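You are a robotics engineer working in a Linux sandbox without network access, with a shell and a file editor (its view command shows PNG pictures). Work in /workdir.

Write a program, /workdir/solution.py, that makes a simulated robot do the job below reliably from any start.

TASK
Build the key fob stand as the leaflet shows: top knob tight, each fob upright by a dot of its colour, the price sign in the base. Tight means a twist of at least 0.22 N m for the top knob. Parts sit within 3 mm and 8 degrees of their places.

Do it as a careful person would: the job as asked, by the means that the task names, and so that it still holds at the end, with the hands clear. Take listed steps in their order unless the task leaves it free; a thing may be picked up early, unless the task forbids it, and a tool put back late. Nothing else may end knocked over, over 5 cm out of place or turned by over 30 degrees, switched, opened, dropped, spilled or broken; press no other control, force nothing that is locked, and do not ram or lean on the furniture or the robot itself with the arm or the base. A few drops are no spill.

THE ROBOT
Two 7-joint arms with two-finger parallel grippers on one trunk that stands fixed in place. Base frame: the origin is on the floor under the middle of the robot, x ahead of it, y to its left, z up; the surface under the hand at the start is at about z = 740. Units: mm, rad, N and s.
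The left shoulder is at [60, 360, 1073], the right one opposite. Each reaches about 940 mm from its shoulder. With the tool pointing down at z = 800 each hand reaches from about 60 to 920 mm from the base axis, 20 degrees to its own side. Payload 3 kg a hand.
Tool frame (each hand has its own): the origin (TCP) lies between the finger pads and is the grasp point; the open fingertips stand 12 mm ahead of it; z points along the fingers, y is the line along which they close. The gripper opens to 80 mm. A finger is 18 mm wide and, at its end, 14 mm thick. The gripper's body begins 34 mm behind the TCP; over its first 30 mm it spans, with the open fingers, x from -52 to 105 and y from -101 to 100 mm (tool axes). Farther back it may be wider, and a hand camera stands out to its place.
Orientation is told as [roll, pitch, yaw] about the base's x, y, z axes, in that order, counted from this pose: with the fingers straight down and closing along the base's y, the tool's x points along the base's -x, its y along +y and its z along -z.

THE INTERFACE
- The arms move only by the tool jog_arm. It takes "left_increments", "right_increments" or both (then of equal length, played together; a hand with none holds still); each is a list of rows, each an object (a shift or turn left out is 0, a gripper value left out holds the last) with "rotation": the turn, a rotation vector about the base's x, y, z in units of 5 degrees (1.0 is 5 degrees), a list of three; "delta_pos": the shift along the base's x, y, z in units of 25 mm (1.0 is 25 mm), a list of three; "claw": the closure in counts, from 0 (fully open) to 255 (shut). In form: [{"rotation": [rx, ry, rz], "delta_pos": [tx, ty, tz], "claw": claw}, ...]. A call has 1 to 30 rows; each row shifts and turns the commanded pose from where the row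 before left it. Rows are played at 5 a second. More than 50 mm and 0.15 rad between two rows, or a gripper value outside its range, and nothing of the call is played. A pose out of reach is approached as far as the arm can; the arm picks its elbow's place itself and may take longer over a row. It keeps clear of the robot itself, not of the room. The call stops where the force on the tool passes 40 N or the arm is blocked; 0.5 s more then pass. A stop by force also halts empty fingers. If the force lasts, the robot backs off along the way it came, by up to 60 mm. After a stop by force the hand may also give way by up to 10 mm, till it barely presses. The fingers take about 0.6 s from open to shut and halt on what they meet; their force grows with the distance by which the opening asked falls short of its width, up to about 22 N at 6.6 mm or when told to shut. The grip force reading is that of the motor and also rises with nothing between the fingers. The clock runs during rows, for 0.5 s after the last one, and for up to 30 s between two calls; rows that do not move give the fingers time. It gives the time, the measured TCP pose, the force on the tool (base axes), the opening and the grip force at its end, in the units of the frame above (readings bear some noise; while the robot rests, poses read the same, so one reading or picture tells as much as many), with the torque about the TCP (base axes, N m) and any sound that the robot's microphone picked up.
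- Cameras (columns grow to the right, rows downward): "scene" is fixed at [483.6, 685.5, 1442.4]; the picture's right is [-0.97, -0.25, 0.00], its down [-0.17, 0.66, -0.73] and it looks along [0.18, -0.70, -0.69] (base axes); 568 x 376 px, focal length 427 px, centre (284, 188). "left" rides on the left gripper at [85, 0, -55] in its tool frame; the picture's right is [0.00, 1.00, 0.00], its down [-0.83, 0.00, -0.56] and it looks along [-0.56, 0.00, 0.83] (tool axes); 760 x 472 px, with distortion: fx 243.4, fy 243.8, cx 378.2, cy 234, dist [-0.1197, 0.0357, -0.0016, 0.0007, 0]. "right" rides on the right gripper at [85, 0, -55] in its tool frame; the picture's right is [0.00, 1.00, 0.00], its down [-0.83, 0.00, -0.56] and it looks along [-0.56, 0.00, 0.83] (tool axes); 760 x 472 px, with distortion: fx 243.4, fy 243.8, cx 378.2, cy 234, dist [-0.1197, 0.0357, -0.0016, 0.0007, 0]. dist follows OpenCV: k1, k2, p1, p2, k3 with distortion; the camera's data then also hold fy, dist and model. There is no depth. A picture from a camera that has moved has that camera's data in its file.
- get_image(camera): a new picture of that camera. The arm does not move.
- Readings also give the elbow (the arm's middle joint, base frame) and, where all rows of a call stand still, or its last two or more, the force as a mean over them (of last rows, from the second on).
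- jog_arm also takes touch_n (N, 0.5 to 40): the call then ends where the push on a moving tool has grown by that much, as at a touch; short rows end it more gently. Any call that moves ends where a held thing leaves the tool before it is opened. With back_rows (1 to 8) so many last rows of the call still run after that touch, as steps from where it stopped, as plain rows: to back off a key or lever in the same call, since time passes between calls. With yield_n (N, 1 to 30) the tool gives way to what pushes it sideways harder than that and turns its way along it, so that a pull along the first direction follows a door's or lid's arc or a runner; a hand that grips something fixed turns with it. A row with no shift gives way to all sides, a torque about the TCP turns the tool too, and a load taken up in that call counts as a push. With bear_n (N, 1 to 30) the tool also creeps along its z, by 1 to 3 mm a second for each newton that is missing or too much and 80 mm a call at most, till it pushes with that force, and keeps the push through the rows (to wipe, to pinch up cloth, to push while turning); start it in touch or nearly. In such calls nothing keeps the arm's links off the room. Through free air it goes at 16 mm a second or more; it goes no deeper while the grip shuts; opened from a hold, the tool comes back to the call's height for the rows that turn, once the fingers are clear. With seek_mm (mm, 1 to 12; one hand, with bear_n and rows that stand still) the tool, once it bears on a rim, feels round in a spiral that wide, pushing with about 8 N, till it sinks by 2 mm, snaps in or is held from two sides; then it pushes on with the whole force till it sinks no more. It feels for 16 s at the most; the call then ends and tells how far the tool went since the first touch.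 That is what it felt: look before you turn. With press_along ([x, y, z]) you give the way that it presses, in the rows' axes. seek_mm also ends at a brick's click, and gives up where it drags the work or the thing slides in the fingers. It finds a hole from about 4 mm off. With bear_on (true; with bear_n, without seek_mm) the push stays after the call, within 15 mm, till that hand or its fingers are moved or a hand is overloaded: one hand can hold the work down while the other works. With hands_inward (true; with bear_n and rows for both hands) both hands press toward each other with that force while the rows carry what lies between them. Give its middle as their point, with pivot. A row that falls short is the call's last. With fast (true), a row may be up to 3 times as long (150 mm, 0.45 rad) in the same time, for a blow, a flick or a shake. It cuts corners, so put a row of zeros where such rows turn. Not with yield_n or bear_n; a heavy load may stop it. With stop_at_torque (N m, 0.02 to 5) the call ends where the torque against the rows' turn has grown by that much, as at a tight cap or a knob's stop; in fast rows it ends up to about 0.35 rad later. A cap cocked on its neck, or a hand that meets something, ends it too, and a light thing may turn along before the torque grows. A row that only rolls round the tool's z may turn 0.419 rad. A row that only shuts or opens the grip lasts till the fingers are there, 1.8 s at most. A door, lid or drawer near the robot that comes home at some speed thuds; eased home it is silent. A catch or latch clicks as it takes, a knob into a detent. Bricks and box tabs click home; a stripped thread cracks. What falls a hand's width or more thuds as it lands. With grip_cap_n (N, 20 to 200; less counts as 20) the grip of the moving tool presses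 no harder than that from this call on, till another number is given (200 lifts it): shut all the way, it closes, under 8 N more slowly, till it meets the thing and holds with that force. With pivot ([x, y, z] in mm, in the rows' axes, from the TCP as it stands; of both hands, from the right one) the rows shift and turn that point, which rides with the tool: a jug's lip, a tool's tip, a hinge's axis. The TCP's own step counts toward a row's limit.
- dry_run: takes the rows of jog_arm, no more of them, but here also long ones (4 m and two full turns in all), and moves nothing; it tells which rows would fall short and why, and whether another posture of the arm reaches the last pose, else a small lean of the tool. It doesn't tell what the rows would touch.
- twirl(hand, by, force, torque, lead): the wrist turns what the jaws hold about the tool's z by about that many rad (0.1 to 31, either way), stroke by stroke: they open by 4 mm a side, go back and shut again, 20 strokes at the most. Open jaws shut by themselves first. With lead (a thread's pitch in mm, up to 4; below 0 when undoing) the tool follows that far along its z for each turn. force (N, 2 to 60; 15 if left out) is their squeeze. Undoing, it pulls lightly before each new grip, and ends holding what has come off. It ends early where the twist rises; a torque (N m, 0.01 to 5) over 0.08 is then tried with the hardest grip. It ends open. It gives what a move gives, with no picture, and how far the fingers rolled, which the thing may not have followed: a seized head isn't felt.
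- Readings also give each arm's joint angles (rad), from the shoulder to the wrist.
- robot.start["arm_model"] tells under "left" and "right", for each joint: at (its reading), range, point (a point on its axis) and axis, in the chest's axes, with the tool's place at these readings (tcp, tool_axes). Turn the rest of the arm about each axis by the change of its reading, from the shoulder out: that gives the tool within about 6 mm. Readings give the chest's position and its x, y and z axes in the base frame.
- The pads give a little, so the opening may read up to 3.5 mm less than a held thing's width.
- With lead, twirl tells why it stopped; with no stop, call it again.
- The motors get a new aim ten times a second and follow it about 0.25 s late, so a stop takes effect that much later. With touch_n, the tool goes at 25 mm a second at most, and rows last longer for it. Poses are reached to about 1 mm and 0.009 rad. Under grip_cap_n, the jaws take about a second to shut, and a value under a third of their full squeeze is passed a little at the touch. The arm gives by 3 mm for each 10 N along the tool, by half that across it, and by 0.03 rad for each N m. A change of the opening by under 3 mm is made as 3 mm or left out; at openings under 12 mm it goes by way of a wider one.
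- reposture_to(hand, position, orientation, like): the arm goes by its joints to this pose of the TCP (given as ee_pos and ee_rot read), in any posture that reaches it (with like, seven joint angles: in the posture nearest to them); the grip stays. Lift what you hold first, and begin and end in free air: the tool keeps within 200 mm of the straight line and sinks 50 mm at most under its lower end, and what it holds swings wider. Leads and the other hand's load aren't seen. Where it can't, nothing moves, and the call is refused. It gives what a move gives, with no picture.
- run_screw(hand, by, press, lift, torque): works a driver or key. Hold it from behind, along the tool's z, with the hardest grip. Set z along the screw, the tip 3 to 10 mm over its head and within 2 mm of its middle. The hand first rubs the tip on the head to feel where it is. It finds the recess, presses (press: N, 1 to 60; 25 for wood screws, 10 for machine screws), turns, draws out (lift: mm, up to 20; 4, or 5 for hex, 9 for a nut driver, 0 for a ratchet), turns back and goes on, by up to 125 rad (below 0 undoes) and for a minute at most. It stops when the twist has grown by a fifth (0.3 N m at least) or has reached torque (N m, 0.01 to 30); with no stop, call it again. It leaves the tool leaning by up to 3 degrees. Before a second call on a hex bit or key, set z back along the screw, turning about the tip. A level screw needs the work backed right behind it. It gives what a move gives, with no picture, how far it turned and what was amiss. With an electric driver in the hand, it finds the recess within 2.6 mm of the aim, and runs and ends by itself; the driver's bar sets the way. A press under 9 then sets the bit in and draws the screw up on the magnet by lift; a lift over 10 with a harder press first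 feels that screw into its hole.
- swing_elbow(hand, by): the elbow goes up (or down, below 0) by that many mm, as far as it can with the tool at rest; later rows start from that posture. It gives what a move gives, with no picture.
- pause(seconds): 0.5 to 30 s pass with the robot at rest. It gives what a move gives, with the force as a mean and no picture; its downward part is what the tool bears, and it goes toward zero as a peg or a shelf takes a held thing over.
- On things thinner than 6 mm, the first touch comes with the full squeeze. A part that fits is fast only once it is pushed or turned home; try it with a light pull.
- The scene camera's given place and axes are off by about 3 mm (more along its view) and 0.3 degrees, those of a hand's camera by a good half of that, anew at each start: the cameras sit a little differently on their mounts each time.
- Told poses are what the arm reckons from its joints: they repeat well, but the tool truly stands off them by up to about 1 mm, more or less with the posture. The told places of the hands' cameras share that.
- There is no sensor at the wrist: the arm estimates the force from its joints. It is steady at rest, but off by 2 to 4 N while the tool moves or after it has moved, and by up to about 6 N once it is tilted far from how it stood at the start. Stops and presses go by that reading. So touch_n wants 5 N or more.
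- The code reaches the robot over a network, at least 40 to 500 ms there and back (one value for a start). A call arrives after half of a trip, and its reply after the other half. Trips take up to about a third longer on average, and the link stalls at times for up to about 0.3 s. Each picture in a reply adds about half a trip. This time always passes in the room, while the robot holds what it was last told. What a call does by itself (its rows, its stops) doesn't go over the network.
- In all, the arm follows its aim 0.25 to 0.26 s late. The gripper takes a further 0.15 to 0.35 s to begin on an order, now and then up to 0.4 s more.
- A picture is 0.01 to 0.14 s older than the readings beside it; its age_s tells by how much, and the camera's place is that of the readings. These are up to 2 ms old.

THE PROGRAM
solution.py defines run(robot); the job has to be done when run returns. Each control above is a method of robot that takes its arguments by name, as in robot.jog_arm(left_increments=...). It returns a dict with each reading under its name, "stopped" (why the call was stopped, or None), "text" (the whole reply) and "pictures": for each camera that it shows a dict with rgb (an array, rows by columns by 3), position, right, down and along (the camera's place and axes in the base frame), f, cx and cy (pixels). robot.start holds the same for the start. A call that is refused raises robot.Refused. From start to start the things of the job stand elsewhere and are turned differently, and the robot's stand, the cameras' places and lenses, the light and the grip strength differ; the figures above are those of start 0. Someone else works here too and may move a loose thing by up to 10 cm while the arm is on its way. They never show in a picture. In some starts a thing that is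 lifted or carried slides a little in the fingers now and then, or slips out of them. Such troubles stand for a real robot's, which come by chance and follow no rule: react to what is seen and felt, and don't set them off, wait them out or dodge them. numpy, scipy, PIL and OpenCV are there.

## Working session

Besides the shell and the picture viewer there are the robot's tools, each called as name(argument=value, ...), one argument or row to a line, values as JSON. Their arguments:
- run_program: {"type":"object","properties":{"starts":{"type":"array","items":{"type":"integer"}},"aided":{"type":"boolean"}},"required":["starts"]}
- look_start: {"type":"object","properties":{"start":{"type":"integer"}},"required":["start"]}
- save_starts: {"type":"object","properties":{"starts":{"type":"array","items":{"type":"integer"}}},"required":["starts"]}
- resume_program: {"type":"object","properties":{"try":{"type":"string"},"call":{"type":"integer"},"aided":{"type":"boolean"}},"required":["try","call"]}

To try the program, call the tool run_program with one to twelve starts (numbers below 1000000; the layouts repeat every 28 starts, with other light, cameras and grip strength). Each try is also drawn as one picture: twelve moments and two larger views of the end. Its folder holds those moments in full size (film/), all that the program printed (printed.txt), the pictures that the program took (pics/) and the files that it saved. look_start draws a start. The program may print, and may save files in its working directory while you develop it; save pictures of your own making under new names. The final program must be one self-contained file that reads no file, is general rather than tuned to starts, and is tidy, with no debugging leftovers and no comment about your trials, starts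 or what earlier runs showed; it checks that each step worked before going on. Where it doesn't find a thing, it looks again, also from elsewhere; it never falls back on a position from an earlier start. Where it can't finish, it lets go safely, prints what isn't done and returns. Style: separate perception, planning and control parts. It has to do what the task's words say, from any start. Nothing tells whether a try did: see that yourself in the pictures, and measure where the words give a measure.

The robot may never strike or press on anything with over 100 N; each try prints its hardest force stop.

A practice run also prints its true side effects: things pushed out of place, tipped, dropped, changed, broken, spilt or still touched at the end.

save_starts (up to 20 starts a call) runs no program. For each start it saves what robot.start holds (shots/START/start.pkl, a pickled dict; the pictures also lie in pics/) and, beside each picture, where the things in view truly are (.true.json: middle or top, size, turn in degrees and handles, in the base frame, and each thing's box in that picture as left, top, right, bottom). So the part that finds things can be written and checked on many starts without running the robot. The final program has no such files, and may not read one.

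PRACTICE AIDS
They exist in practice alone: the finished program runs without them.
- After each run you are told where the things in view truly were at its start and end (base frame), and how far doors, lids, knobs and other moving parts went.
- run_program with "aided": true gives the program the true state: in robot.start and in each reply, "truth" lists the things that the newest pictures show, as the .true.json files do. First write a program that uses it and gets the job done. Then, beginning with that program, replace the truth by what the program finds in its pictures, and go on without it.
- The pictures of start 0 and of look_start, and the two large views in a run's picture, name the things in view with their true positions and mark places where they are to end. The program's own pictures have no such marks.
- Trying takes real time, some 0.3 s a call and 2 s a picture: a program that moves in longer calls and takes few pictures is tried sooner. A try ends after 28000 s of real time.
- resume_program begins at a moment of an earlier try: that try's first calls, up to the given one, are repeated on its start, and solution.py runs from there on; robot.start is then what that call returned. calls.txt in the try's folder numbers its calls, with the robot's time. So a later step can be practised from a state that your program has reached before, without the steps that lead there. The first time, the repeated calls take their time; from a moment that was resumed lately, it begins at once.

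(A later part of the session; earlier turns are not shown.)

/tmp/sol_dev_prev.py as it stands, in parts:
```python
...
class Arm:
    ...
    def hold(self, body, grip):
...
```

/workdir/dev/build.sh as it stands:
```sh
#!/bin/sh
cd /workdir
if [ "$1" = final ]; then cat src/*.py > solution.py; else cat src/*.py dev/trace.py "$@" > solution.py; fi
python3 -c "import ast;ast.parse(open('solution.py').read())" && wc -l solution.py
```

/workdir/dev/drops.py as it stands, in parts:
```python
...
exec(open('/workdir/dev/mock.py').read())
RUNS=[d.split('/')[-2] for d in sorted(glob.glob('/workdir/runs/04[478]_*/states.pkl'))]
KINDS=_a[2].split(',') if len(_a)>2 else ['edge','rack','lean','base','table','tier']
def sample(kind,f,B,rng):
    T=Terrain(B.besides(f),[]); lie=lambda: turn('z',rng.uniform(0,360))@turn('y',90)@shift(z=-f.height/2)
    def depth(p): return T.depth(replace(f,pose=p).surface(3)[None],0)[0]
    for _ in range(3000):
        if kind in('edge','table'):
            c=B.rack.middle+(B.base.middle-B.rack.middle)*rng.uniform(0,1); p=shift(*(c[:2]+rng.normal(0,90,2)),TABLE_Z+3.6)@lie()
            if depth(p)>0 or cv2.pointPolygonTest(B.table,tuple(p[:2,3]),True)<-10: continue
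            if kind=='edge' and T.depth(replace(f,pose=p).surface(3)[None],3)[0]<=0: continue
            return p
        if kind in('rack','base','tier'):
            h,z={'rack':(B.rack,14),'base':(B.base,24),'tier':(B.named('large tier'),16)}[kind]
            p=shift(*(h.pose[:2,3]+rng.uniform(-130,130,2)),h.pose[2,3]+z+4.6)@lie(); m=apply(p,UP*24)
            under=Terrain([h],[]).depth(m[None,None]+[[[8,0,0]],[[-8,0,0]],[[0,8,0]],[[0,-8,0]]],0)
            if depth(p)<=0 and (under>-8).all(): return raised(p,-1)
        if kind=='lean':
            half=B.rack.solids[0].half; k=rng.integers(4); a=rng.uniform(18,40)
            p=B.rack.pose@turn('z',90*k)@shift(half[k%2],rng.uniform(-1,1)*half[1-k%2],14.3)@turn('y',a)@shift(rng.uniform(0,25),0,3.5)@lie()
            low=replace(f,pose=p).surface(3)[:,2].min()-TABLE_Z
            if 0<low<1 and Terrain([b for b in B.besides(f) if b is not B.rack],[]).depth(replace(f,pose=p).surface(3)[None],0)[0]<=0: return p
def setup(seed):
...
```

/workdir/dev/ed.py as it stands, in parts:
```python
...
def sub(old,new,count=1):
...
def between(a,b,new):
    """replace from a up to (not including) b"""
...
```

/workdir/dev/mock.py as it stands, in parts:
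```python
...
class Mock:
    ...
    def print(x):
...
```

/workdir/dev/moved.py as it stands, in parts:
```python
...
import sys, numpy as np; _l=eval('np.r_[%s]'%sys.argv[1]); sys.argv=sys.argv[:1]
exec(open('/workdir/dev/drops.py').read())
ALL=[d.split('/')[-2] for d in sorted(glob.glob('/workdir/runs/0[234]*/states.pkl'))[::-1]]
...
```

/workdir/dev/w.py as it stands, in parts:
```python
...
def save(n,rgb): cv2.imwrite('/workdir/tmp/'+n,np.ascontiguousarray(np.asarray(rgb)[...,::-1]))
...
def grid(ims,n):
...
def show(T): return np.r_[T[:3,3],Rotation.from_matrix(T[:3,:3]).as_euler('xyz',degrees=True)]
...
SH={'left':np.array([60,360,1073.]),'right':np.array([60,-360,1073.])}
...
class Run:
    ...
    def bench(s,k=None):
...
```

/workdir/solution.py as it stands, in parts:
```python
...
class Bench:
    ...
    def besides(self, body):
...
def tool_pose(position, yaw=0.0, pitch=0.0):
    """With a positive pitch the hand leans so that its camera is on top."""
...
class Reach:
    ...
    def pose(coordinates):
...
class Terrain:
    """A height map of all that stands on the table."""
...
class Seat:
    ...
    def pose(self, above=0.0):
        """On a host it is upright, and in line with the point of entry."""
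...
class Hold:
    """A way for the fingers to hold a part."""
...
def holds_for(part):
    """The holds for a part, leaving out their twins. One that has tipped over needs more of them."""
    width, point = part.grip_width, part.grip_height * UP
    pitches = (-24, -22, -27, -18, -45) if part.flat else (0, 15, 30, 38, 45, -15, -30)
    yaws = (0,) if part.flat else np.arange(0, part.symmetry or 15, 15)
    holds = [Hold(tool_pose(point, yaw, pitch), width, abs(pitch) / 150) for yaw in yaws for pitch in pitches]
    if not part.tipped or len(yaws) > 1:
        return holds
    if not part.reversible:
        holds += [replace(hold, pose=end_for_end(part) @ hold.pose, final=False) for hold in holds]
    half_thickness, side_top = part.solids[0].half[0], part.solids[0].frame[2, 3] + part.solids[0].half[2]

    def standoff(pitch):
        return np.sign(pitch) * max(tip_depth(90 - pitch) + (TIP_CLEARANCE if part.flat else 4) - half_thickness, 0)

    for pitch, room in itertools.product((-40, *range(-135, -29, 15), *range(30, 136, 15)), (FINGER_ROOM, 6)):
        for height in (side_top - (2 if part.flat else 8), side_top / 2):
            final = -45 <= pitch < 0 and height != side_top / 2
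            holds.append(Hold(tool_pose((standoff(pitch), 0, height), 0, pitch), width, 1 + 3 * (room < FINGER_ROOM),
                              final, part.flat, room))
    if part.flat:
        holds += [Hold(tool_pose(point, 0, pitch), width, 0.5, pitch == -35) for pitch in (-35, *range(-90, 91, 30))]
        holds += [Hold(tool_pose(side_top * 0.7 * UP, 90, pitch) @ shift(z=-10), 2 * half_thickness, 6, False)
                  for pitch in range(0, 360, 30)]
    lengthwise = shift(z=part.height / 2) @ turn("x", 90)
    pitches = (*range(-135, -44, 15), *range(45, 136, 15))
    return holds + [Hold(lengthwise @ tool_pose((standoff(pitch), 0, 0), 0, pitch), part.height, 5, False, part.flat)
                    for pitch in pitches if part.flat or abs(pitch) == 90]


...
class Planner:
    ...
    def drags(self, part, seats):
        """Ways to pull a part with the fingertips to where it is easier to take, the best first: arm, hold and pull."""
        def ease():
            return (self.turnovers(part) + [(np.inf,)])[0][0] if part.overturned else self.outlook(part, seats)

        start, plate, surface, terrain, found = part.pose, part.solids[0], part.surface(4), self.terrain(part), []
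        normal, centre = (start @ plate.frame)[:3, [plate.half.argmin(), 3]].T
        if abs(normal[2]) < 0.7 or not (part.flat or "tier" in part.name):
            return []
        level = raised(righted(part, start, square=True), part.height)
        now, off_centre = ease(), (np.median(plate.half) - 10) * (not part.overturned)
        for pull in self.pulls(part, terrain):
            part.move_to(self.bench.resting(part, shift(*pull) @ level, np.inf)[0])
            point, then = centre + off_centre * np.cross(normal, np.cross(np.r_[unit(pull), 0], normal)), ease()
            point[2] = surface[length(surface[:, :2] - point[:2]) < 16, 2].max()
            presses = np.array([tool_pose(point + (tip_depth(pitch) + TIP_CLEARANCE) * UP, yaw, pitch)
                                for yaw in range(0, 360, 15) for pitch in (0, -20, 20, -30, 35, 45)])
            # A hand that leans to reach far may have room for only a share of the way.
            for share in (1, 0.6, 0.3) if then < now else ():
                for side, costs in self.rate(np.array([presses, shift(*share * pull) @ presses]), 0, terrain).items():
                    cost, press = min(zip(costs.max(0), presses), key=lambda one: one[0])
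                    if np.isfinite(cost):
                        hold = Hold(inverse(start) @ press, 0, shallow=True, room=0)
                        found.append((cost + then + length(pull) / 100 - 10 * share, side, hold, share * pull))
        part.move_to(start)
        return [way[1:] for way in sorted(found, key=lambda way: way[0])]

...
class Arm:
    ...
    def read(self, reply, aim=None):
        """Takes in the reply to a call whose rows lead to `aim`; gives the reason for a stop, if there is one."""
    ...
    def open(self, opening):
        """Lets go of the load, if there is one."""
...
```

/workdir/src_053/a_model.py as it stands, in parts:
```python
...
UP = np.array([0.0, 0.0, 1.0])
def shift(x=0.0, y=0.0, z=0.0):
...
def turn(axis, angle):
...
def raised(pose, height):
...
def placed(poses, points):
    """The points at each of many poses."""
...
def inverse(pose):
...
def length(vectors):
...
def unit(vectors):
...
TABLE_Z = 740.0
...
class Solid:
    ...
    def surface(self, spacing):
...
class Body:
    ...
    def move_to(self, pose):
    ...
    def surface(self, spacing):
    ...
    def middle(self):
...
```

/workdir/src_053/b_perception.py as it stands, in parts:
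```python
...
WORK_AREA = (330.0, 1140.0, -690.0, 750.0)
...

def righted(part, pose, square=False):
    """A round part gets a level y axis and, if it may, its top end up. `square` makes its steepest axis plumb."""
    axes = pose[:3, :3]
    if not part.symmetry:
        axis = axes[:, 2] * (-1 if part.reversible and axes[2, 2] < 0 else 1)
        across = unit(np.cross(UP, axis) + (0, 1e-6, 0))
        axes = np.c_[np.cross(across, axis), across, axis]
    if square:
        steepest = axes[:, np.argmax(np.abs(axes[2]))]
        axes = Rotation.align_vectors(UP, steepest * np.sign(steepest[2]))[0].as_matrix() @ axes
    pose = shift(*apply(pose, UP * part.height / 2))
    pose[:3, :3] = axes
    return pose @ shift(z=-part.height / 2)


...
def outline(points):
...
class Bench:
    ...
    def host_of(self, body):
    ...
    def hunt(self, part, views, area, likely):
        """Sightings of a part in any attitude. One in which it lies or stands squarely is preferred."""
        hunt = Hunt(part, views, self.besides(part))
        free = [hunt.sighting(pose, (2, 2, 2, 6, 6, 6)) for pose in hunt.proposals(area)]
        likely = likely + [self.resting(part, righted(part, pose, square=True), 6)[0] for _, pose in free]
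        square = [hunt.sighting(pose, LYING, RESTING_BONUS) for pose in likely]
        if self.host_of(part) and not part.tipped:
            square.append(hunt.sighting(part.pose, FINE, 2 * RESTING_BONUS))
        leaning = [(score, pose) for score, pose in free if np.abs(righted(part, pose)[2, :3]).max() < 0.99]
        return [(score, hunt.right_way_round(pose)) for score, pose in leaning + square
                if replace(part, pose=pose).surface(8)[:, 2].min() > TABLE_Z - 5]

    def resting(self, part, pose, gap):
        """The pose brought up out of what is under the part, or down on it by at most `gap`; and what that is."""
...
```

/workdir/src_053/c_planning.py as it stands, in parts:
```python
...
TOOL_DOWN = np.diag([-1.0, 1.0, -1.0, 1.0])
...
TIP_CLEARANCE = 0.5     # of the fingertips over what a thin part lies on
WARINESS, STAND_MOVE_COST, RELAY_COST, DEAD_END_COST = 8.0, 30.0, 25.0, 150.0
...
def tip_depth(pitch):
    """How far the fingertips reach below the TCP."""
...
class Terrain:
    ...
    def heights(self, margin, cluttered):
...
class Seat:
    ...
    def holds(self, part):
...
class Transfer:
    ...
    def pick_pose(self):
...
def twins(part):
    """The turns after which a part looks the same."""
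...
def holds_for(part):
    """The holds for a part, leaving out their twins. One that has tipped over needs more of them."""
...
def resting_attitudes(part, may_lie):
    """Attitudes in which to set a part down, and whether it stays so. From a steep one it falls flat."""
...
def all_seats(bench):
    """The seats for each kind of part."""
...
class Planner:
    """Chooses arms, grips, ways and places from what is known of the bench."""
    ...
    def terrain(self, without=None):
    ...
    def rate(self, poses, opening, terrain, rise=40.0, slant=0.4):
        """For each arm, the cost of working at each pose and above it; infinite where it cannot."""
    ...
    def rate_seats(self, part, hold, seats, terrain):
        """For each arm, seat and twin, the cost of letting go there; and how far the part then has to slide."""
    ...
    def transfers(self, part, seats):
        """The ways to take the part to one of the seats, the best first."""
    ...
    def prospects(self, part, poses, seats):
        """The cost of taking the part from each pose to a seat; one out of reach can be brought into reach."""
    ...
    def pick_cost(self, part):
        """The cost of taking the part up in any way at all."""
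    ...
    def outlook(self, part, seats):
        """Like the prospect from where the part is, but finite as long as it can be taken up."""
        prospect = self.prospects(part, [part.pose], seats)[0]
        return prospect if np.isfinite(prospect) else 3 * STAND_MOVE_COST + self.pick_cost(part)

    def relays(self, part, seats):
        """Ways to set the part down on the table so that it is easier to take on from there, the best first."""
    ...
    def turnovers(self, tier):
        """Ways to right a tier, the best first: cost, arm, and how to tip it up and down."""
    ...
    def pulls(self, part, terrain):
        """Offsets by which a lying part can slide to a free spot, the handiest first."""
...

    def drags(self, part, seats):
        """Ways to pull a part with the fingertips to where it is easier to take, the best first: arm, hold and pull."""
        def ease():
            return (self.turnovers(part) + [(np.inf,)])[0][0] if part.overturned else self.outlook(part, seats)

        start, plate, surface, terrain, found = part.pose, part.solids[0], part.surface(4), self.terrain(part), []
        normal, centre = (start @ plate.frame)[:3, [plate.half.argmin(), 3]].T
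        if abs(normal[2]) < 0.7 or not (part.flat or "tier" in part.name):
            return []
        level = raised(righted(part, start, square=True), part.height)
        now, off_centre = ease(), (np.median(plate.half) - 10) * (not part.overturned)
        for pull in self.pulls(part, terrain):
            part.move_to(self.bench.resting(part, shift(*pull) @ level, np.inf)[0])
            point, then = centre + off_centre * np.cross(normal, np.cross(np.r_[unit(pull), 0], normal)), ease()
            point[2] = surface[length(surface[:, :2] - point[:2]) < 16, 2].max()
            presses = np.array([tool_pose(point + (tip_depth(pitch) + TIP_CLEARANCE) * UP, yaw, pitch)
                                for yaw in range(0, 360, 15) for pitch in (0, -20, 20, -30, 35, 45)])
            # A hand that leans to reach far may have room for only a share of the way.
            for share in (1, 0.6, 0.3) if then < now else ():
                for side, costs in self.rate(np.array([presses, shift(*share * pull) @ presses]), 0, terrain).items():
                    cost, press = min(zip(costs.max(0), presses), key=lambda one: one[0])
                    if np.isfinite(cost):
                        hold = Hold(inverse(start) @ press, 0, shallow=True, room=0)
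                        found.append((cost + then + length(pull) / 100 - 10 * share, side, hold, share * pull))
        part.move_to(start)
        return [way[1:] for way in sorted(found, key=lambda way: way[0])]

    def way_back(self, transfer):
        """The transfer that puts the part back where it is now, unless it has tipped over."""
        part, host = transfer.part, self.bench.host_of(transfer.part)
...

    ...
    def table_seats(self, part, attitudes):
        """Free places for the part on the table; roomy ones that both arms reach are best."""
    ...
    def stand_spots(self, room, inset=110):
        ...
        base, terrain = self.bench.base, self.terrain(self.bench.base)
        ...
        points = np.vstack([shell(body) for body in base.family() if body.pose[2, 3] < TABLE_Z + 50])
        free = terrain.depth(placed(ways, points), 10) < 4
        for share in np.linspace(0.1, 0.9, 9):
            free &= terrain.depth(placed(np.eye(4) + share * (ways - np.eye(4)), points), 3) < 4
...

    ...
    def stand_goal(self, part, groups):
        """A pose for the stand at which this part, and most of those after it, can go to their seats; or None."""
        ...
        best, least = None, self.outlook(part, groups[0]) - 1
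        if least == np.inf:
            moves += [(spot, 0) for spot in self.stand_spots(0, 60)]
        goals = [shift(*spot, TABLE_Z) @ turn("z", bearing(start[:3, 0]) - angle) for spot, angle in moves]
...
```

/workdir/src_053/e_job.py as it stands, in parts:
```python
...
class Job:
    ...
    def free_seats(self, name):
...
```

```bash
cd /workdir && python3 - <<'EOF'
s=open('dev/drops.py').read()
s=s.replace("glob.glob('/workdir/runs/04[478]_*/states.pkl')","glob.glob('/workdir/runs/04[478]_*/states.pkl')+glob.glob('/workdir/runs/05[13]_*/states.pkl')")
s=s.replace("        if kind=='lean':","""        if kind in('side','far','farside','up'):
            c=B.rack.middle+(B.base.middle-B.rack.middle)*rng.uniform(0,1); c=c[:2]+rng.normal(0,90,2)
            if 'far' in kind: c=B.base.middle[:2]+(turn('z',rng.uniform(-70,70))[:2,0])*rng.uniform(130,230)
            p=shift(*c,TABLE_Z+3.6)@lie() if kind=='far' else shift(*c,TABLE_Z+.1)@turn('z',rng.uniform(0,360)) if kind=='up' else shift(*c,TABLE_Z+f.solids[0].half[1]+.1)@turn('z',rng.uniform(0,360))@turn('x',90)@shift(z=-f.height/2)
            if Terrain(B.besides(f),B.clutter).depth(replace(f,pose=p).surface(3)[None],0)[0]>0 or cv2.pointPolygonTest(B.table,tuple(p[:2,3]),True)<(-40 if 'far' in kind else -10): continue
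            return p
        if kind=='steep':
            h=(B.rack,B.base)[rng.integers(2)]; so=h.solids[0]; half=so.half; k=rng.integers(4); a=rng.uniform(45,80)
            p=h.pose@so.frame@turn('z',90*k)@shift(half[k%2],rng.uniform(-1,1)*half[1-k%2],half[2]+.3)@turn('y',a)@shift(rng.uniform(-25,25),0,3.5)@turn('z',rng.choice([180,90,-90]))@turn('y',90)@shift(z=-f.height/2)
            low=replace(f,pose=p).surface(3)[:,2].min()-TABLE_Z
            if 0<low<1 and Terrain([b for b in B.besides(f) if b is not h],[]).depth(replace(f,pose=p).surface(3)[None],0)[0]<=0: return p
        if kind=='lean':""")
open('dev/drops.py','w').write(s)
EOF
cat > tmp/e1.py <<'EOF'
exec(open('dev/ed.py').read())
sub('''    if part.flat:
        holds += [Hold(tool_pose(point, 0, pitch), width, 0.5,''','''    lengthwise = shift(z=part.height / 2) @ turn("x", 90)
    if part.flat:
        holds += [Hold(tool_pose(point, 0, pitch), width, 0.5,''')
sub('''                  for pitch in range(0, 360, 30)]
    lengthwise = shift(z=part.height / 2) @ turn("x", 90)
''','''                  for pitch in range(0, 360, 30)]
        holds += [Hold(lengthwise @ tool_pose(4 * UP, 0, pitch), part.height, 7, False) for pitch in range(-30, 31, 15)]
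''')
sub('''        if abs(normal[2]) < 0.7 or not (part.flat or "tier" in part.name):''','''        if not (part.flat and part.tipped or "tier" in part.name and abs(normal[2]) > 0.7):''')
EOF
python3 tmp/e1.py; grep -n "def tipped" -A3 src/a_model.py; grep -n "solution.py\|src/" dev/mock.py | head -3; dev/build.sh
(timeout 570 python3 dev/drops.py 0 40 side,far,farside,steep,up > tmp/d1.txt 2>&1 &) ; timeout 570 python3 dev/drops.py 40 80 side,far,farside,steep,up > tmp/d2.txt 2>&1; sleep 3; cat tmp/d1.txt tmp/d2.txt | wc -l; cat tmp/d1.txt tmp/d2.txt | grep -v " ok .*\[\] \[\]" | cut -c1-220
```

```text
229:    def tipped(self):
230-        return bool(tilt(self.pose) > 6)
231-
232-    @property
2475 solution.py
26
7 farside 161 green fob [ 925.2 -132.4  754.1] DEAD steps 1 drags 0 34s [] ['no arm can take the green fob '] [ 925.2 -132.4  754.1]
10 side 152 sign [ 624.5 -231.5  765.1] ok steps 4 drags 0 47s [(12, 'sign')] [] 
42 farside 108 blue fob [838.3  21.7 754.1] DEAD steps 2 drags 0 40s [] ['no arm can take the blue fob t'] [838.3  21.7 754.1]
44 up 146 red fob [853.8 -74.7 774.1] DEAD steps 1 drags 0 23s [] ['no arm can take the red fob to'] [853.8 -74.7 774.1]
48 steep 110 blue fob [892.7 -44.1 753.1] DEAD steps 1 drags 0 15s [] ['no arm can take the blue fob t'] [892.7 -44.1 753.1]
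```

```bash
cd /workdir && cat > tmp/t1.py <<'EOF'
import sys; seeds=eval(sys.argv[1]); sys.argv=['x','0'] 
src=open('dev/drops.py').read().replace("KINDS=_a[2].split(',') if len(_a)>2 else ['edge','rack','lean','base','table','tier']","KINDS='side,far,farside,steep,up'.split(',')")
exec(src)
ims=[]
for seed in seeds:
    _log=open('/dev/null','w')
    kind,name,job,f=setup(seed); B=job.bench; P=job.planner
    T=P.terrain(f); H=T.heights(0,True); im=cv2.applyColorMap(np.uint8(np.clip((H-740),0,255)),cv2.COLORMAP_JET)[...,::-1].copy()
    cv2.fillPoly(im,[np.int32(outline(f.surface(4))-WORK_AREA[::2])[:,::-1]],(255,255,255))
    cv2.polylines(im,[np.int32(B.table-WORK_AREA[::2])[:,::-1]],True,(255,255,255),1)
    c=np.int32(f.middle[:2]-WORK_AREA[::2]); im=np.pad(im,((300,300),(300,300),(0,0)))[c[0]+0:c[0]+420,c[1]+100:c[1]+500]; ims.append(im)
    builtins.print(seed,kind,name,f.middle,[round(length((f.middle-s)[:2])) for s in SH.values()],'pick',P.pick_cost(f),'pulls',len(P.pulls(f,T)),'drags',len(P.drags(f,job.free_seats(f.name))))
save('a.png',grid(ims,3))
EOF
python3 tmp/t1.py 7,42,48 2>&1 | tail; grep -v " dry \| jog \| pic " runs/drop42/log.txt | cut -c1-200 | head -20
```

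```text
7 farside 053_start161 [ 925.2 -132.4  754.1] [995, 895] pick inf pulls 16 drags 0
42 farside 044_start108 [838.3  21.7 754.1] [849, 867] pick 5.0292632048364965 pulls 16 drags 0
48 steep 044_start110 [892.7 -44.1 753.1] [926, 891] pick inf pulls 14 drags 0
   0    52  = choose -> None
   0    52  = choose -> None
   0    52  = stand_goal blue fob -> [ 713.6  261.7  740.     0.     0.  -135.5]
   3     2  > shift_stand left H([ -0.9   0.4 219. ] z[ 0.  0. -1.] w36+14) [ 713.6  261.7  740.     0.     0.  -135.5]
   7     6   = feel [714.1 212.6 957.6   0.    0.  -37.7] -> 0.00
  10    10   = feel [714.5 261.9 954.6   0.    0.  -77.7] -> 0.00
  13    15  = choose -> None
  13    15  = choose -> None
  13    15  = stand_goal blue fob -> None
  13    15  PRINT no arm can take the blue fob to its place
```

View /workdir/tmp/a.png

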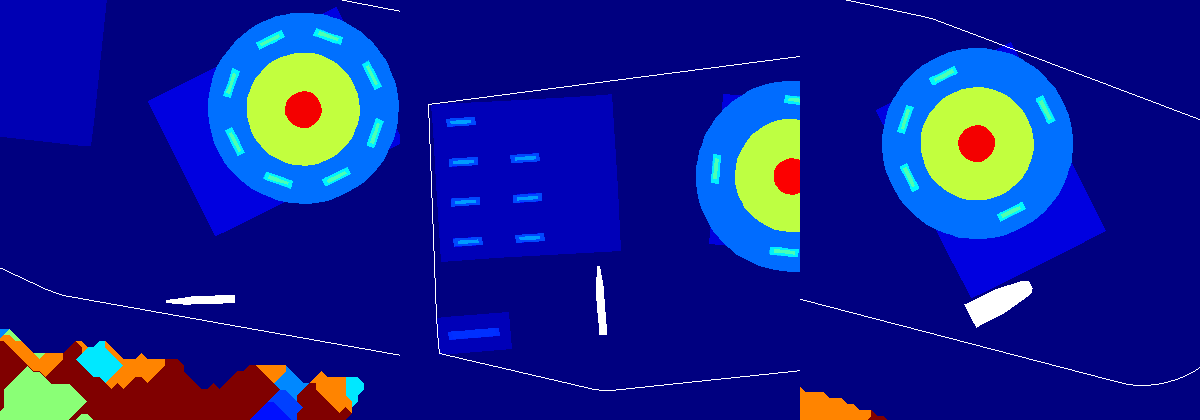

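```bash
cd /workdir && cat > tmp/t2.py <<'EOF'
import sys; sys.argv=['x','0'] 
src=open('dev/drops.py').read().replace("KINDS=_a[2].split(',') if len(_a)>2 else ['edge','rack','lean','base','table','tier']","KINDS='side,far,farside,steep,up'.split(',')")
exec(src); pr=builtins.print
_log=open('/dev/null','w')
kind,name,job,f=setup(42); B=job.bench; P=job.planner; T=P.terrain(f)
stops = P.table_seats(f, resting_attitudes(f, True)); pr(len(stops))
for h in holds_for(f):
    ps=f.pose@twins(f)@h.pose; r=P.rate(ps,h.opening,T)
    for s in r:
        for c,p in zip(r[s],ps):
            if np.isfinite(c): pr(s,round(c,1),h.width,h.final,h.cost,show(p@TOOL_DOWN).round(), P.rate_seats(f,h,stops,T)[0][s].min())
pr(len(P.relays(f,job.free_seats(f.name))))
EOF
python3 tmp/t2.py 2>&1 | tail
```

```text
432
left 5.0 7.0 False 6 [ 845.   22.  763.   -0.   30. -176.] inf
0
```

```bash
cd /workdir && cat >> tmp/t2.py <<'EOF'
seats=job.free_seats(f.name); start=f.pose
pr('now',P.outlook(f,seats)); level=raised(righted(f,start,square=True),f.height)
for pull in P.pulls(f,T)[:5]:
    f.move_to(B.resting(f,shift(*pull)@level,np.inf)[0]); pr(pull,f.middle,P.outlook(f,seats))
f.move_to(start)
point=np.r_[f.middle[:2],768]
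presses = np.array([tool_pose(point + (tip_depth(pitch) + TIP_CLEARANCE) * UP, yaw, pitch) for yaw in range(0, 360, 15) for pitch in (0, -20, 20, -30, 35, 45)])
pr({s:c.min() for s,c in P.rate(presses,0,T).items()})
pr(len(P.drags(f,seats)))
EOF
python3 tmp/t2.py 2>&1 | tail -9; grep -n "part.flat and part.tipped" -B3 -A3 src/c_planning.py
```

```text
0
now 95.0292632048365
[-20.5  56.4] [817.8  78.  754. ] inf
[ 6.8 18.8] [845.2  40.5 754. ] inf
[ -0. -30.] [838.3  -8.3 754. ] 97.95886188439992
[  0. 100.] [838.3 121.7 754. ] inf
[35.  60.6] [873.3  82.3 754. ] inf
{'left': np.float64(2.0299163937593314), 'right': np.float64(2.264353096367878)}
0
501-
502-        start, plate, surface, terrain, found = part.pose, part.solids[0], part.surface(4), self.terrain(part), []
503-        normal, centre = (start @ plate.frame)[:3, [plate.half.argmin(), 3]].T
504:        if not (part.flat and part.tipped or "tier" in part.name and abs(normal[2]) > 0.7):
505-            return []
506-        level = raised(righted(part, start, square=True), part.height)
507-        now, off_centre = ease(), (np.median(plate.half) - 10) * (not part.overturned)
```

```bash
cd /workdir && cat > tmp/e1.py <<'EOF'
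exec(open('dev/ed.py').read())
sub('''        if not (part.flat and part.tipped or "tier" in part.name and abs(normal[2]) > 0.7):
            return []
        level = raised(righted(part, start, square=True), part.height)
''','''        in_slot = self.bench.host_of(part) and not part.tipped
        if not (part.flat and not in_slot or "tier" in part.name and abs(normal[2]) > 0.7):
            return []
        level = raised(righted(part, start, plate.half.argmin()), part.height)     # on its edge, it is pulled over
''')
sub('''def righted(part, pose, square=False):
    """A round part gets a level y axis and, if it may, its top end up. `square` makes its steepest axis plumb."""''',
'''def righted(part, pose, plumb=()):
    """A round part gets a level y axis and, if it may, its top end up. The steepest axis in `plumb` is made so."""''')
sub('''    if square:
        steepest = axes[:, np.argmax(np.abs(axes[2]))]
        axes = Rotation.align_vectors(UP, steepest * np.sign(steepest[2]))[0].as_matrix() @ axes''',
'''    if plumb:
        steepest = axes[:, max(plumb, key=lambda index: abs(axes[2, index]))]
        axes = Rotation.align_vectors(UP, steepest * np.copysign(1, steepest[2]))[0].as_matrix() @ axes''')
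sub('righted(part, start, plate.half.argmin()), part.height)     #','righted(part, start, [plate.half.argmin()]), part.height)   #')
sub('righted(part, pose, square=True)','righted(part, pose, range(3))')
EOF
python3 tmp/e1.py; grep -n "square=" src/*.py dev/*.py | head; python3 tmp/t2.py 2>&1 | tail -1
cat > tmp/t155.py <<'EOF'
exec(open('dev/w.py').read())
import warnings; warnings.simplefilter('ignore')
R=Run('053_start155')
for k in (51,82):
    B=R.bench(k); P=Planner(B,SH); S=all_seats(B)
    f=[p for p in B.fobs if p.tipped][0]
    free={n:[s for s in ss if not any(s.holds(p) for p in B.parts if p.name==n)] for n,ss in S.items()}
    print('pick',P.pick_cost(f),'prospect',P.prospects(f,[f.pose],free[f.name]))
    print(len(P.transfers(f,free[f.name])),[(t.side,t.cost,t.hold.width,show(t.pick_pose()@TOOL_DOWN)) for t in P.relays(f,free[f.name])[:2]],[(s,show(f.pose@h.pose@TOOL_DOWN),p) for s,h,p in P.drags(f,free[f.name])[:3]])
    g=P.stand_goal(f,[free[f.name]]); print(g is not None and show(g))
EOF
python3 tmp/t155.py
```

```text
TypeError: righted() got an unexpected keyword argument 'square'
pick inf prospect [inf]
0 [] [('left', array([848.36, 144.02, 783.39,  -0.  , -30.  , -75.  ]), array([-145.55,  122.13])), ('left', array([848.36, 144.02, 783.39,  -0.  , -30.  , -75.  ]), array([-107.25,   89.99])), ('left', array([848.42, 144.98, 783.39,  -0.  , -30.  , -75.  ]), array([-85.  , 147.22]))]
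[696.44 399.54 740.     0.     0.    29.39]
pick inf prospect [inf]
0 [] [('left', array([848.49, 145.04, 783.35,  -0.  ,  45.  , 105.  ]), array([-85.  , 147.22])), ('left', array([848.49, 145.04, 783.35,  -0.  ,  45.  , 105.  ]), array([-60.  , 103.92])), ('left', array([848.49, 145.04, 783.35,  -0.  ,  45.  , 105.  ]), array([-51.  ,  88.33]))]
[595.87 399.43 740.     0.     0.    29.77]
```

```bash
cd /workdir && cat > tmp/e1.py <<'EOF'
exec(open('dev/ed.py').read())
sub('''    lengthwise = shift(z=part.height / 2) @ turn("x", 90)
    if part.flat:''','''    if part.flat:''')
sub('''        holds += [Hold(lengthwise @ tool_pose(4 * UP, 0, pitch), part.height, 7, False) for pitch in range(-30, 31, 15)]
''','''    lengthwise = shift(z=part.height / 2) @ turn("x", 90)
''')
between('''    def drags(self, part, seats):''','''    def way_back(self, transfer):''','''    def strokes(self, part, pull, terrain):
        """Ways to press on a part and pull it: cost, arm, hold and offset. There may be room for only a share."""
        surface, (normal, centre) = part.surface(4), part.face
        off_centre = (np.median(part.solids[0].half) - 10) * (not part.overturned)
        point = centre + off_centre * np.cross(normal, np.cross(np.r_[unit(pull), 0], normal))
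        point[2] = surface[length(surface[:, :2] - point[:2]) < 16, 2].max()
        presses = np.array([tool_pose(point + (tip_depth(pitch) + TIP_CLEARANCE) * UP, yaw, pitch)
                            for yaw in range(0, 360, 15) for pitch in (0, -20, 20, -30, 35, 45)])
        for share in (1, 0.6, 0.3):
            for side, costs in self.rate(np.array([presses, shift(*share * pull) @ presses]), 0, terrain).items():
                cost, press = min(zip(costs.max(0), presses), key=lambda one: one[0])
                if np.isfinite(cost):
                    hold = Hold(inverse(part.pose) @ press, 0, shallow=True, room=0)
                    yield cost + length(pull) / 100 - 10 * share, side, hold, share * pull

    def drags(self, part, seats):
        """Strokes that leave a part easier to take, the best first. A flat part on its edge is just pulled over."""
        def ease():
            return (self.turnovers(part) + [(np.inf,)])[0][0] if part.overturned else self.outlook(part, seats)

        start, normal, terrain, found = part.pose, part.face[0], self.terrain(part), []
        on_edge, in_slot = abs(normal[2]) < 0.7, self.bench.host_of(part) and not part.tipped
        if not (part.flat and not in_slot or "tier" in part.name and not on_edge):
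            return []
        now, level = ease(), raised(righted(part, start, [part.solids[0].half.argmin()]), part.height)
        for pull in np.outer((-25, 25), unit(normal[:2])) if on_edge else self.pulls(part, terrain):
            part.move_to(self.bench.resting(part, shift(*pull) @ level, np.inf)[0])
            then = ease()
            part.move_to(start)
            if then < now or on_edge:
                found += [(cost + min(then, DEAD_END_COST), *way) for cost, *way in self.strokes(part, pull, terrain)]
        return [way[1:] for way in sorted(found, key=lambda way: way[0])]

''')
sub('''    @property
    def tipped(self):''','''    @property
    def face(self):
        """The normal and the centre of its main plate."""
        return (self.pose @ self.solids[0].frame)[:3, [self.solids[0].half.argmin(), 3]].T

    @property
    def tipped(self):''')
EOF
python3 tmp/e1.py; python3 tmp/t155.py; python3 dev/lint.py | tail -3 | cut -c1-100; python3 dev/mkresume.py 053_start155 50 'job.note_lost([p for p in b.fobs if p.tipped][0]); job.watch=job.lost[0]' 'job.watch in job.seated'
```

```text
pick inf prospect [inf]
0 [] [('left', array([848.2 , 141.67, 783.39,  -0.  , -30.  , -75.  ]), array([14.97, -0.99])), ('left', array([848.2 , 141.67, 783.39,   0.  , -30.  , -75.  ]), array([-7.48,  0.5 ]))]
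False
pick inf prospect [inf]
0 [] []
False
undefined set()
foreign attributes Refused T __annotations__ accumulate all any append argmax argmin as_matrix as_ro
long []
2516 solution.py
```

resume_program(
  try="053_start155",
  call=288,
)

```text
start 155: the program ran to its end; ended at 1340 s after 233 calls; force stops 0; side effects: none; picture: runs/054_start155/film.png
truly, at the start (base frame, mm): stand base middle [735.0, 83.0, 847.0], turned 32.0 degrees; short sleeve middle [564.0, 134.0, 750.0], turned -26.0 degrees; long sleeve middle [543.0, 352.0, 767.0], turned 96.0 degrees; orange sleeve middle [808.0, 249.0, 762.0], turned -84.0 degrees; large tier middle [729.0, 429.0, 755.0], turned 160.0 degrees; small tier middle [915.0, -172.0, 755.0], turned 161.0 degrees; red key fob middle [563.0, -74.0, 778.0], turned -90.0 degrees; blue key fob middle [563.0, -136.0, 778.0], turned -90.0 degrees; red key fob middle [603.0, -74.0, 778.0], turned -90.0 degrees; blue key fob middle [603.0, -136.0, 778.0], turned -90.0 degrees; red key fob middle [643.0, -74.0, 778.0], turned -90.0 degrees; blue key fob middle [643.0, -136.0, 778.0], turned -90.0 degrees; red key fob middle [683.0, -74.0, 778.0], turned -90.0 degrees; blue key fob middle [683.0, -136.0, 778.0], turned -90.0 degrees; green key fob middle [563.0, -198.0, 778.0], turned -90.0 degrees; green key fob middle [603.0, -198.0, 778.0], turned -90.0 degrees
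truly, at the end (base frame, mm): stand base middle [655.0, 271.0, 847.0], turned 17.0 degrees; long sleeve middle [647.0, 299.0, 841.0], turned 81.0 degrees; orange sleeve middle [646.0, 299.0, 920.0], turned -92.0 degrees; large tier middle [646.0, 299.0, 799.0], turned 107.0 degrees; small tier middle [646.0, 300.0, 883.0], turned 107.0 degrees; red key fob middle [574.0, 276.0, 822.0], turned -73.0 degrees; blue key fob middle [682.0, 366.0, 822.0], turned 152.0 degrees; red key fob middle [624.0, 372.0, 822.0], turned 17.0 degrees; blue key fob middle [714.0, 264.0, 822.0], turned -118.0 degrees; red key fob middle [719.0, 322.0, 822.0], turned -73.0 degrees; blue key fob middle [580.0, 335.0, 822.0], turned -118.0 degrees; red key fob middle [669.0, 227.0, 822.0], turned 17.0 degrees; blue key fob middle [611.0, 232.0, 822.0], turned 152.0 degrees; green key fob middle [563.0, -198.0, 778.0], turned -90.0 degrees; green key fob middle [603.0, -198.0, 778.0], turned -90.0 degrees; green key fob middle [643.0, -198.0, 778.0], turned -90.0 degrees
[104] Trying again, as something is in the way of the fingers at the blue fob.
[230] practice step done
[233] Not done: green fob not in place, green fob not in place, green fob not in place, green fob not in place, sign
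calls 233 pics 34 sim 1339.4 real 1316 heard []
```

```bash
cd /workdir && grep "search\|PRINT\|stand_goal\|bear_n\|choose -> T" runs/054_start155/log.txt | cut -c1-190; awk '$1>=100 && $1<=104' runs/054_start155/log.txt | cut -c1-200
```

```text
   6   753   search blue fob pic 2 2 True [849.6 159.4 754. ] z [0.06, 1.0, 0.0] xz 0.00 None
  16   772   search blue fob pic 5 3 True [849.2 159.7 754. ] z [0.05, 1.0, 0.0] xz -0.00 None
  21   782  = choose -> T(right blue fob c9.8 pick[ 603.6 -136.4  782.3    0.2  -24.2  179.8] place[626.1  56.7 826.5   0.  -24.   74.2] drop0)
  43   830  = choose -> T(left blue fob c10.1 pick[ 643.  -135.8  782.5   -0.1  -24.1    0.1] place[ 666.6  203.9  825.9    0.   -24.  -105.9] drop0)
  69   887  = choose -> T(right blue fob c10.1 pick[ 682.8 -135.9  782.3    0.1  -27.2 -179.9] place[572.8 150.1 826.5  -0.  -27.  -15.6] drop0)
  86   928  = stand_goal blue fob -> None
 104   990  PRINT Trying again, as something is in the way of the fingers at the blue fob.
 111  1003   search blue fob pic 17 2 True [849.5 159.5 754. ] z [0.06, 1.0, 0.0] xz -0.00 None
 120  1021   search blue fob pic 20 3 True [849.8 159.7 754. ] z [0.06, 1.0, 0.0] xz -0.00 None
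 120  1021  = stand_goal blue fob -> None
 135  1078  jog l 8 {'bear_n': 10, 'press_along': [0, 0, -1]} [864.2 141.7 776. ] [ -0.3  34.8 104.5] F [-3.   2.6  0.3] Tz -0.13 w 0.0 q [ 0.192  1.333 -0.026  0.764  0.75   0.901  1.578]  
 144  1094   search blue fob pic 23 2 True [866.6 157.9 747.2] z [0.09, 0.99, -0.05] xz 0.96 None
 153  1112   search blue fob pic 26 3 True [864.5 158.8 743.5] z [0.06, 1.0, 0.0] xz 1.00 None
 153  1112  = stand_goal blue fob -> [696.3 399.8 740.    0.    0.   29.4]
 171  1176  = choose -> T(left blue fob c44.5 pick[864.5 158.8 755.4   0.  -30.   -3.4] place[580.   70.  755.4   0.  -30.  -90. ] drop0)H([11.9 -0.  34. ] z[-0.9  0.5  0. ] w68+14 shallow) 
 188  1216  = stand_goal blue fob -> [647.6 299.  740.    0.    0.  108.9]
 210  1285  = choose -> T(left blue fob c5.1 pick[576.   70.  755.3  -0.   45.   -0. ] place[ 686.8  377.   816.4    0.   -45.  -117.7] drop0)H([11.8 -0.  30. ] z[-0.7  0.  -0.7] w28+14 shal
 230  1330  PRINT practice step done
 233  1339  PRINT Not done: green fob not in place, green fob not in place, green fob not in place, green fob not in place, sign not in place.
 100   983   jog l 1  [849.2 141.8 796.2] [  0.2 -30.1 -76.1] F [-1.4  0.6  0.4] Tz -0.22 w 0.0 q [ 0.04   1.204  0.283  0.981  0.314  0.796 -1.41 ]   
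 101   986   jog l 11 {'touch_n': 6.0} [849.  141.8 786.8] [  0.2 -29.9 -76.4] F [-1.7  2.3 -0.8] Tz -0.16 w 0.0 q [ 0.044  1.229  0.283  0.958  0.309  0.798 -1.415] stopped in row 9 (left hand): the 
 102   987   jog l 1  [848.8 141.8 789.4] [  0.1 -30.  -76.3] F [-2.1  2.2 -0.8] Tz -0.14 w 0.0 q [ 0.042  1.223  0.284  0.963  0.311  0.799 -1.414]   
 102   987  = feel [848.6 141.8 780.4   0.  -30.  -76.1] -> 6.41
 103   988  jog l 1  [848.8 141.9 790.3] [  0.1 -30.  -76.3] F [-1.9  2.7 -0.5] Tz -0.19 w 0.0 q [ 0.042  1.222  0.284  0.965  0.309  0.801 -1.414]   
 104   990  jog l 5  [849.  141.7 815. ] [  0.1 -30.  -76.3] F [-3.   1.1 -0.1] Tz -0.13 w 0.0 q [ 0.035  1.166  0.286  1.004  0.309  0.813 -1.4  ]   
 104   990  PRINT Trying again, as something is in the way of the fingers at the blue fob.
 104   990  > find blue fob
```

```bash
cd /workdir && cat > tmp/e1.py <<'EOF'
exec(open('dev/ed.py').read())
sub('''but finite as long as it can be taken up."""
        prospect = self.prospects(part, [part.pose], seats)[0]
        return prospect if np.isfinite(prospect) else 3 * STAND_MOVE_COST + self.pick_cost(part)
''','''but finite as long as it can be taken up or pulled."""
        cost = self.prospects(part, [part.pose], seats)[0]
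        if cost == np.inf:
            cost = 3 * STAND_MOVE_COST + self.pick_cost(part)
        return DEAD_END_COST if cost == np.inf and any(self.strokes(part, np.ones(2), self.terrain(part))) else cost
''')
sub('''        if least == np.inf:
            moves +=''','''        if least > DEAD_END_COST - 2:
            moves +=''')
sub('''                found += [(cost + min(then, DEAD_END_COST), *way) for cost, *way in self.strokes(part, pull, terrain)]''',
'''                then = min(then, 2 * DEAD_END_COST)
                found += [(cost + then, *way) for cost, *way in self.strokes(part, pull, terrain)]''')
EOF
python3 tmp/e1.py; python3 tmp/t155.py; dev/build.sh
(timeout 500 python3 dev/drops.py 100 130 edge,lean,far,rack > tmp/d1.txt 2>&1 &) ; timeout 500 python3 dev/drops.py 7,42,44,48,3,13,18,23,28,33 - side,far,farside,steep,up > tmp/d2.txt 2>&1; sleep 3; cat tmp/d1.txt tmp/d2.txt | cut -c1-200
```

```text
pick inf prospect [inf]
0 [] [('left', array([848.2 , 141.67, 783.39,  -0.  , -30.  , -75.  ]), array([14.97, -0.99])), ('left', array([848.2 , 141.67, 783.39,   0.  , -30.  , -75.  ]), array([-7.48,  0.5 ]))]
False
pick inf prospect [inf]
0 [] []
False
2488 solution.py
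100 edge 151 green fob [ 553.2 -106.   743.6] ok steps 2 drags 0 21s [] [] 
101 lean 128 sign [720.4  -5.  754.3] ok steps 2 drags 0 25s [] [] 
102 far 135 red fob [847.   81.7 743.6] ok steps 3 drags 0 72s [] [] 
103 rack 140 blue fob [ 613.8 -207.1  757.4] ok steps 1 drags 0 12s [] [] 
104 edge 148 green fob [ 777.9 -155.3  743.6] ok steps 2 drags 0 18s [] [] 
105 lean 121 green fob [ 563.4 -174.9  754.9] ok steps 2 drags 0 15s [] [] 
106 far 140 sign [843.3 -86.6 743.6] ok steps 3 drags 0 56s [] [] 
107 rack 109 green fob [ 623.3 -103.3  756.7] ok steps 2 drags 0 16s [] [] 
108 edge 104 green fob [ 727.8 -131.5  743.6] ok steps 2 drags 0 20s [] [] 
109 lean 140 blue fob [ 620.5 -168.   752.9] ok steps 2 drags 0 19s [] [] 
7 farside 161 green fob [ 925.2 -132.4  754.1] DEAD steps 1 drags 0 46s [] ['no arm can take the green fob '] [ 925.2 -132.4  754.1]
42 farside 108 blue fob [838.3  21.7 754.1] ^^^^^^^^^^^^^^^^^^^^^^^^^^^^^^^^^^^^^^^^^^^^^^^^^^^^^^^
  File "/workdir/src/e_job.py", line 60, in <genexpr>
    if any(action(part) for action, part in itertools.product(actions, parts)):
           ~~~~~~^^^^^^
  File "<string>", line 86, in _drag2
  File "/workdir/src/b_perception.py", line 454, in righted
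    steepest = axes[:, max(plumb, key=lambda index: abs(axes[2, index]))]
                       ~~~^^^^^^^^^^^^^^^^^^^^^^^^^^^^^^^^^^^^^^^^^^^^^^
TypeError: 'bool' object is not iterable
 steps 2 drags 1 45s [] [] [836.6  46.6 753.7]
44 up 146 red fob [853.8 -74.7 774.1] ^^^^^^^^^^^^^^^^^^^^^^^^^^^^^^^^^^^^^^^^^^^^^^^^^^^^^^^
  File "/workdir/src/e_job.py", line 60, in <genexpr>
    if any(action(part) for action, part in itertools.product(actions, parts)):
           ~~~~~~^^^^^^
  File "<string>", line 86, in _drag2
  File "/workdir/src/b_perception.py", line 454, in righted
    steepest = axes[:, max(plumb, key=lambda index: abs(axes[2, index]))]
                       ~~~^^^^^^^^^^^^^^^^^^^^^^^^^^^^^^^^^^^^^^^^^^^^^^
TypeError: 'bool' object is not iterable
 steps 1 drags 1 37s [] [] [858.1 -99.3 771.6]
48 steep 110 blue fob [892.7 -44.1 753.1] DEAD steps 1 drags 0 25s [] ['no arm can take the blue fob t'] [892.7 -44.1 753.1]
3 steep 154 red fob [705.4 -53.9 755.1] ok steps 2 drags 0 20s [] [] 
13 steep 158 green fob [801.9  39.2 754.5] ^^^^^^^^^^^^^^^^^^^^^^^^^^^^^^^^^^^^^^^^^^^^^^^^^^^^^^^
  File "/workdir/src/e_job.py", line 60, in <genexpr>
    if any(action(part) for action, part in itertools.product(actions, parts)):
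           ~~~~~~^^^^^^
  File "<string>", line 86, in _drag2
  File "/workdir/src/b_perception.py", line 454, in righted
    steepest = axes[:, max(plumb, key=lambda index: abs(axes[2, index]))]
                       ~~~^^^^^^^^^^^^^^^^^^^^^^^^^^^^^^^^^^^^^^^^^^^^^^
TypeError: 'bool' object is not iterable
 steps 1 drags 1 9s [] [] [778.2  31.3 754.1]
18 steep 158 blue fob [643.4 -36.  753.6] ok steps 3 drags 0 45s [] [] 
23 steep 105 green fob [875.2 -86.5 766.9] DEAD steps 1 drags 0 5s [] ['no arm can take the green fob '] [875.2 -86.5 766.9]
28 steep 146 green fob [ 757.2 -238.7  755.3] ^^^^^^^^^^^^^^^^^^^^^^^^^^^^^^^^^^^^^^^^^^^^^^^^^^^^^^^
  File "/workdir/src/e_job.py", line 60, in <genexpr>
    if any(action(part) for action, part in itertools.product(actions, parts)):
           ~~~~~~^^^^^^
  File "<string>", line 86, in _drag2
  File "/workdir/src/b_perception.py", line 454, in righted
    steepest = axes[:, max(plumb, key=lambda index: abs(axes[2, index]))]
                       ~~~^^^^^^^^^^^^^^^^^^^^^^^^^^^^^^^^^^^^^^^^^^^^^^
TypeError: 'bool' object is not iterable
 steps 1 drags 1 35s [] [] [ 782.2 -237.4  754.9]
33 steep 157 blue fob [ 586.  -342.5  754.9] ok steps 2 drags 0 20s [] [] 
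```

```bash
cd /workdir && cat > tmp/e1.py <<'EOF'
exec(open('dev/ed.py').read())
sub('''        return DEAD_END_COST if cost == np.inf and any(self.strokes(part, np.ones(2), self.terrain(part))) else cost
''','''        if cost == np.inf:
            strokes = self.strokes(part, np.ones(2), self.terrain(part))
            cost = DEAD_END_COST + min((stroke[0] for stroke in strokes), default=np.inf)
        return cost
''')
sub("yield cost + length(pull) / 100 - 10 * share, side","yield cost + length(pull) / 100 + 10 * (1 - share), side")
EOF
python3 tmp/e1.py; python3 tmp/t155.py; dev/build.sh; grep -n "righted(" dev/mock.py | cut -c1-250; sed -i 's/\(righted([^)]*\),True)/\1,[part.solids[0].half.argmin()])/' dev/mock.py;  grep -n "righted(" dev/mock.py | cut -c1-250
```

```text
pick inf prospect [inf]
0 [] [('left', array([848.2 , 141.67, 783.39,  -0.  , -30.  , -75.  ]), array([14.97, -0.99])), ('left', array([848.2 , 141.67, 783.39,   0.  , -30.  , -75.  ]), array([-7.48,  0.5 ]))]
[646.44 379.54 740.     0.     0.    29.39]
pick inf prospect [inf]
0 [] []
[645.87 379.43 740.     0.     0.    29.77]
2491 solution.py
78:        if body in self.parts: pose,host=self.resting(body,righted(body,pose),0); self.set_host(body,host)
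86:    if r and not part.overturned: M.fallen[part]=job.bench.resting(part,raised(righted(part,part.pose,True),70),np.inf)[0]
78:        if body in self.parts: pose,host=self.resting(body,righted(body,pose),0); self.set_host(body,host)
86:    if r and not part.overturned: M.fallen[part]=job.bench.resting(part,raised(righted(part,part.pose,[part.solids[0].half.argmin()]),70),np.inf)[0]
```

```bash
cd /workdir && (timeout 560 python3 dev/drops.py 13,23,28,48,38,43,53,58 - side,far,farside,steep,up > tmp/d1.txt 2>&1 &) ; timeout 560 python3 dev/drops.py 7,42,44,47,52,57 - side,far,farside,steep,up > tmp/d2.txt 2>&1; sleep 3; cat tmp/d1.txt tmp/d2.txt | cut -c1-200
```

```text
13 steep 158 green fob [801.9  39.2 754.5] ok steps 5 drags 1 82s [] [] 
23 steep 105 green fob [875.2 -86.5 766.9] DEAD steps 1 drags 0 6s [] ['no arm can take the green fob '] [875.2 -86.5 766.9]
28 steep 146 green fob [ 757.2 -238.7  755.3] ok steps 6 drags 1 125s [] [] 
48 steep 110 blue fob [892.7 -44.1 753.1] DEAD steps 1 drags 0 27s [] ['no arm can take the blue fob t'] [892.7 -44.1 753.1]
38 steep 117 blue fob [ 636.4 -276.5  755. ] ok steps 2 drags 0 20s [] [] 
43 steep 138 green fob [ 704.9 -442.   753.8] ok steps 5 drags 0 51s [] [] 
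53 steep 151 red fob [858.2  21.4 774.5] ok steps 2 drags 0 52s [] [] 
58 steep 138 blue fob [ 668.5 -495.8  753.3] ok steps 2 drags 0 16s [(6, 'rack')] [] 
7 farside 161 green fob [ 925.2 -132.4  754.1] DEAD steps 1 drags 0 41s [] ['no arm can take the green fob '] [ 925.2 -132.4  754.1]
42 farside 108 blue fob [838.3  21.7 754.1] ok steps 4 drags 1 64s [] [] 
44 up 146 red fob [853.8 -74.7 774.1] ok steps 5 drags 2 230s [] [] 
47 farside 109 green fob [699.9 301.  754.1] ok steps 5 drags 0 47s [] [] 
52 farside 162 green fob [819.7 328.9 754.1] ok steps 4 drags 0 57s [] [] 
57 farside 107 green fob [808.7  36.6 754.1] ok steps 5 drags 1 115s [] [] 
```

```bash
cd /workdir && sed -i "s/^    builtins.print(seed/    builtins.print(B.base.middle,[(s,len(P.knob_holds(shift(*(s-B.base.pose[:2,3]))@B.base.pose))) for s in P.stand_spots(0)+P.stand_spots(0,60)][:12])\n    builtins.print(seed/" tmp/t1.py && python3 tmp/t1.py 23, 2>&1 | tail
```

```text
[734.5 -21.3 847.3] []
23 steep 044_start105 [875.2 -86.5 766.9] [930, 860] pick inf pulls 12 drags 0
```

View /workdir/tmp/a.png

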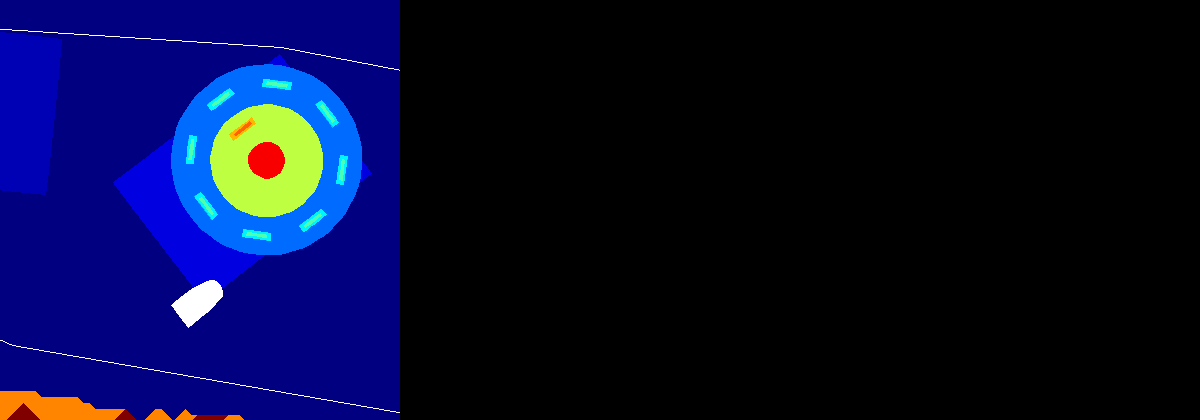

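```bash
cd /workdir && cat > tmp/e1.py <<'EOF'
exec(open('dev/ed.py').read())
sub('''        free = terrain.depth(placed(ways, points), 10) < 4
''','''        points = points[terrain.depth(points[:, None], 3) < 4]      # a fallen part may lean over the others
        free = terrain.depth(placed(ways, points), 10) < 4
''')
EOF
python3 tmp/e1.py; dev/build.sh; (timeout 560 python3 dev/drops.py 23,48,13 - side,far,farside,steep,up > tmp/d1.txt 2>&1 &) ; timeout 560 python3 dev/mock.py 10,15 > tmp/d2.txt 2>&1; sleep 3; cat tmp/d1.txt tmp/d2.txt | cut -c1-200
```

```text
2492 solution.py
23 steep 105 green fob [875.2 -86.5 766.9] ok steps 5 drags 1 131s [(8, 'load:green fob')] [] 
48 steep 110 blue fob [892.7 -44.1 753.1] DEAD steps 1 drags 0 26s [] ['no arm can take the blue fob t'] [892.7 -44.1 753.1]
13 steep 158 green fob [801.9  39.2 754.5] ok steps 5 drags 2 118s [(8, 'load:green fob')] [] 
10 150s slips 0 relays 1 stand 4 hits [] []
15 129s slips 0 relays 0 stand 1 hits [] []
```

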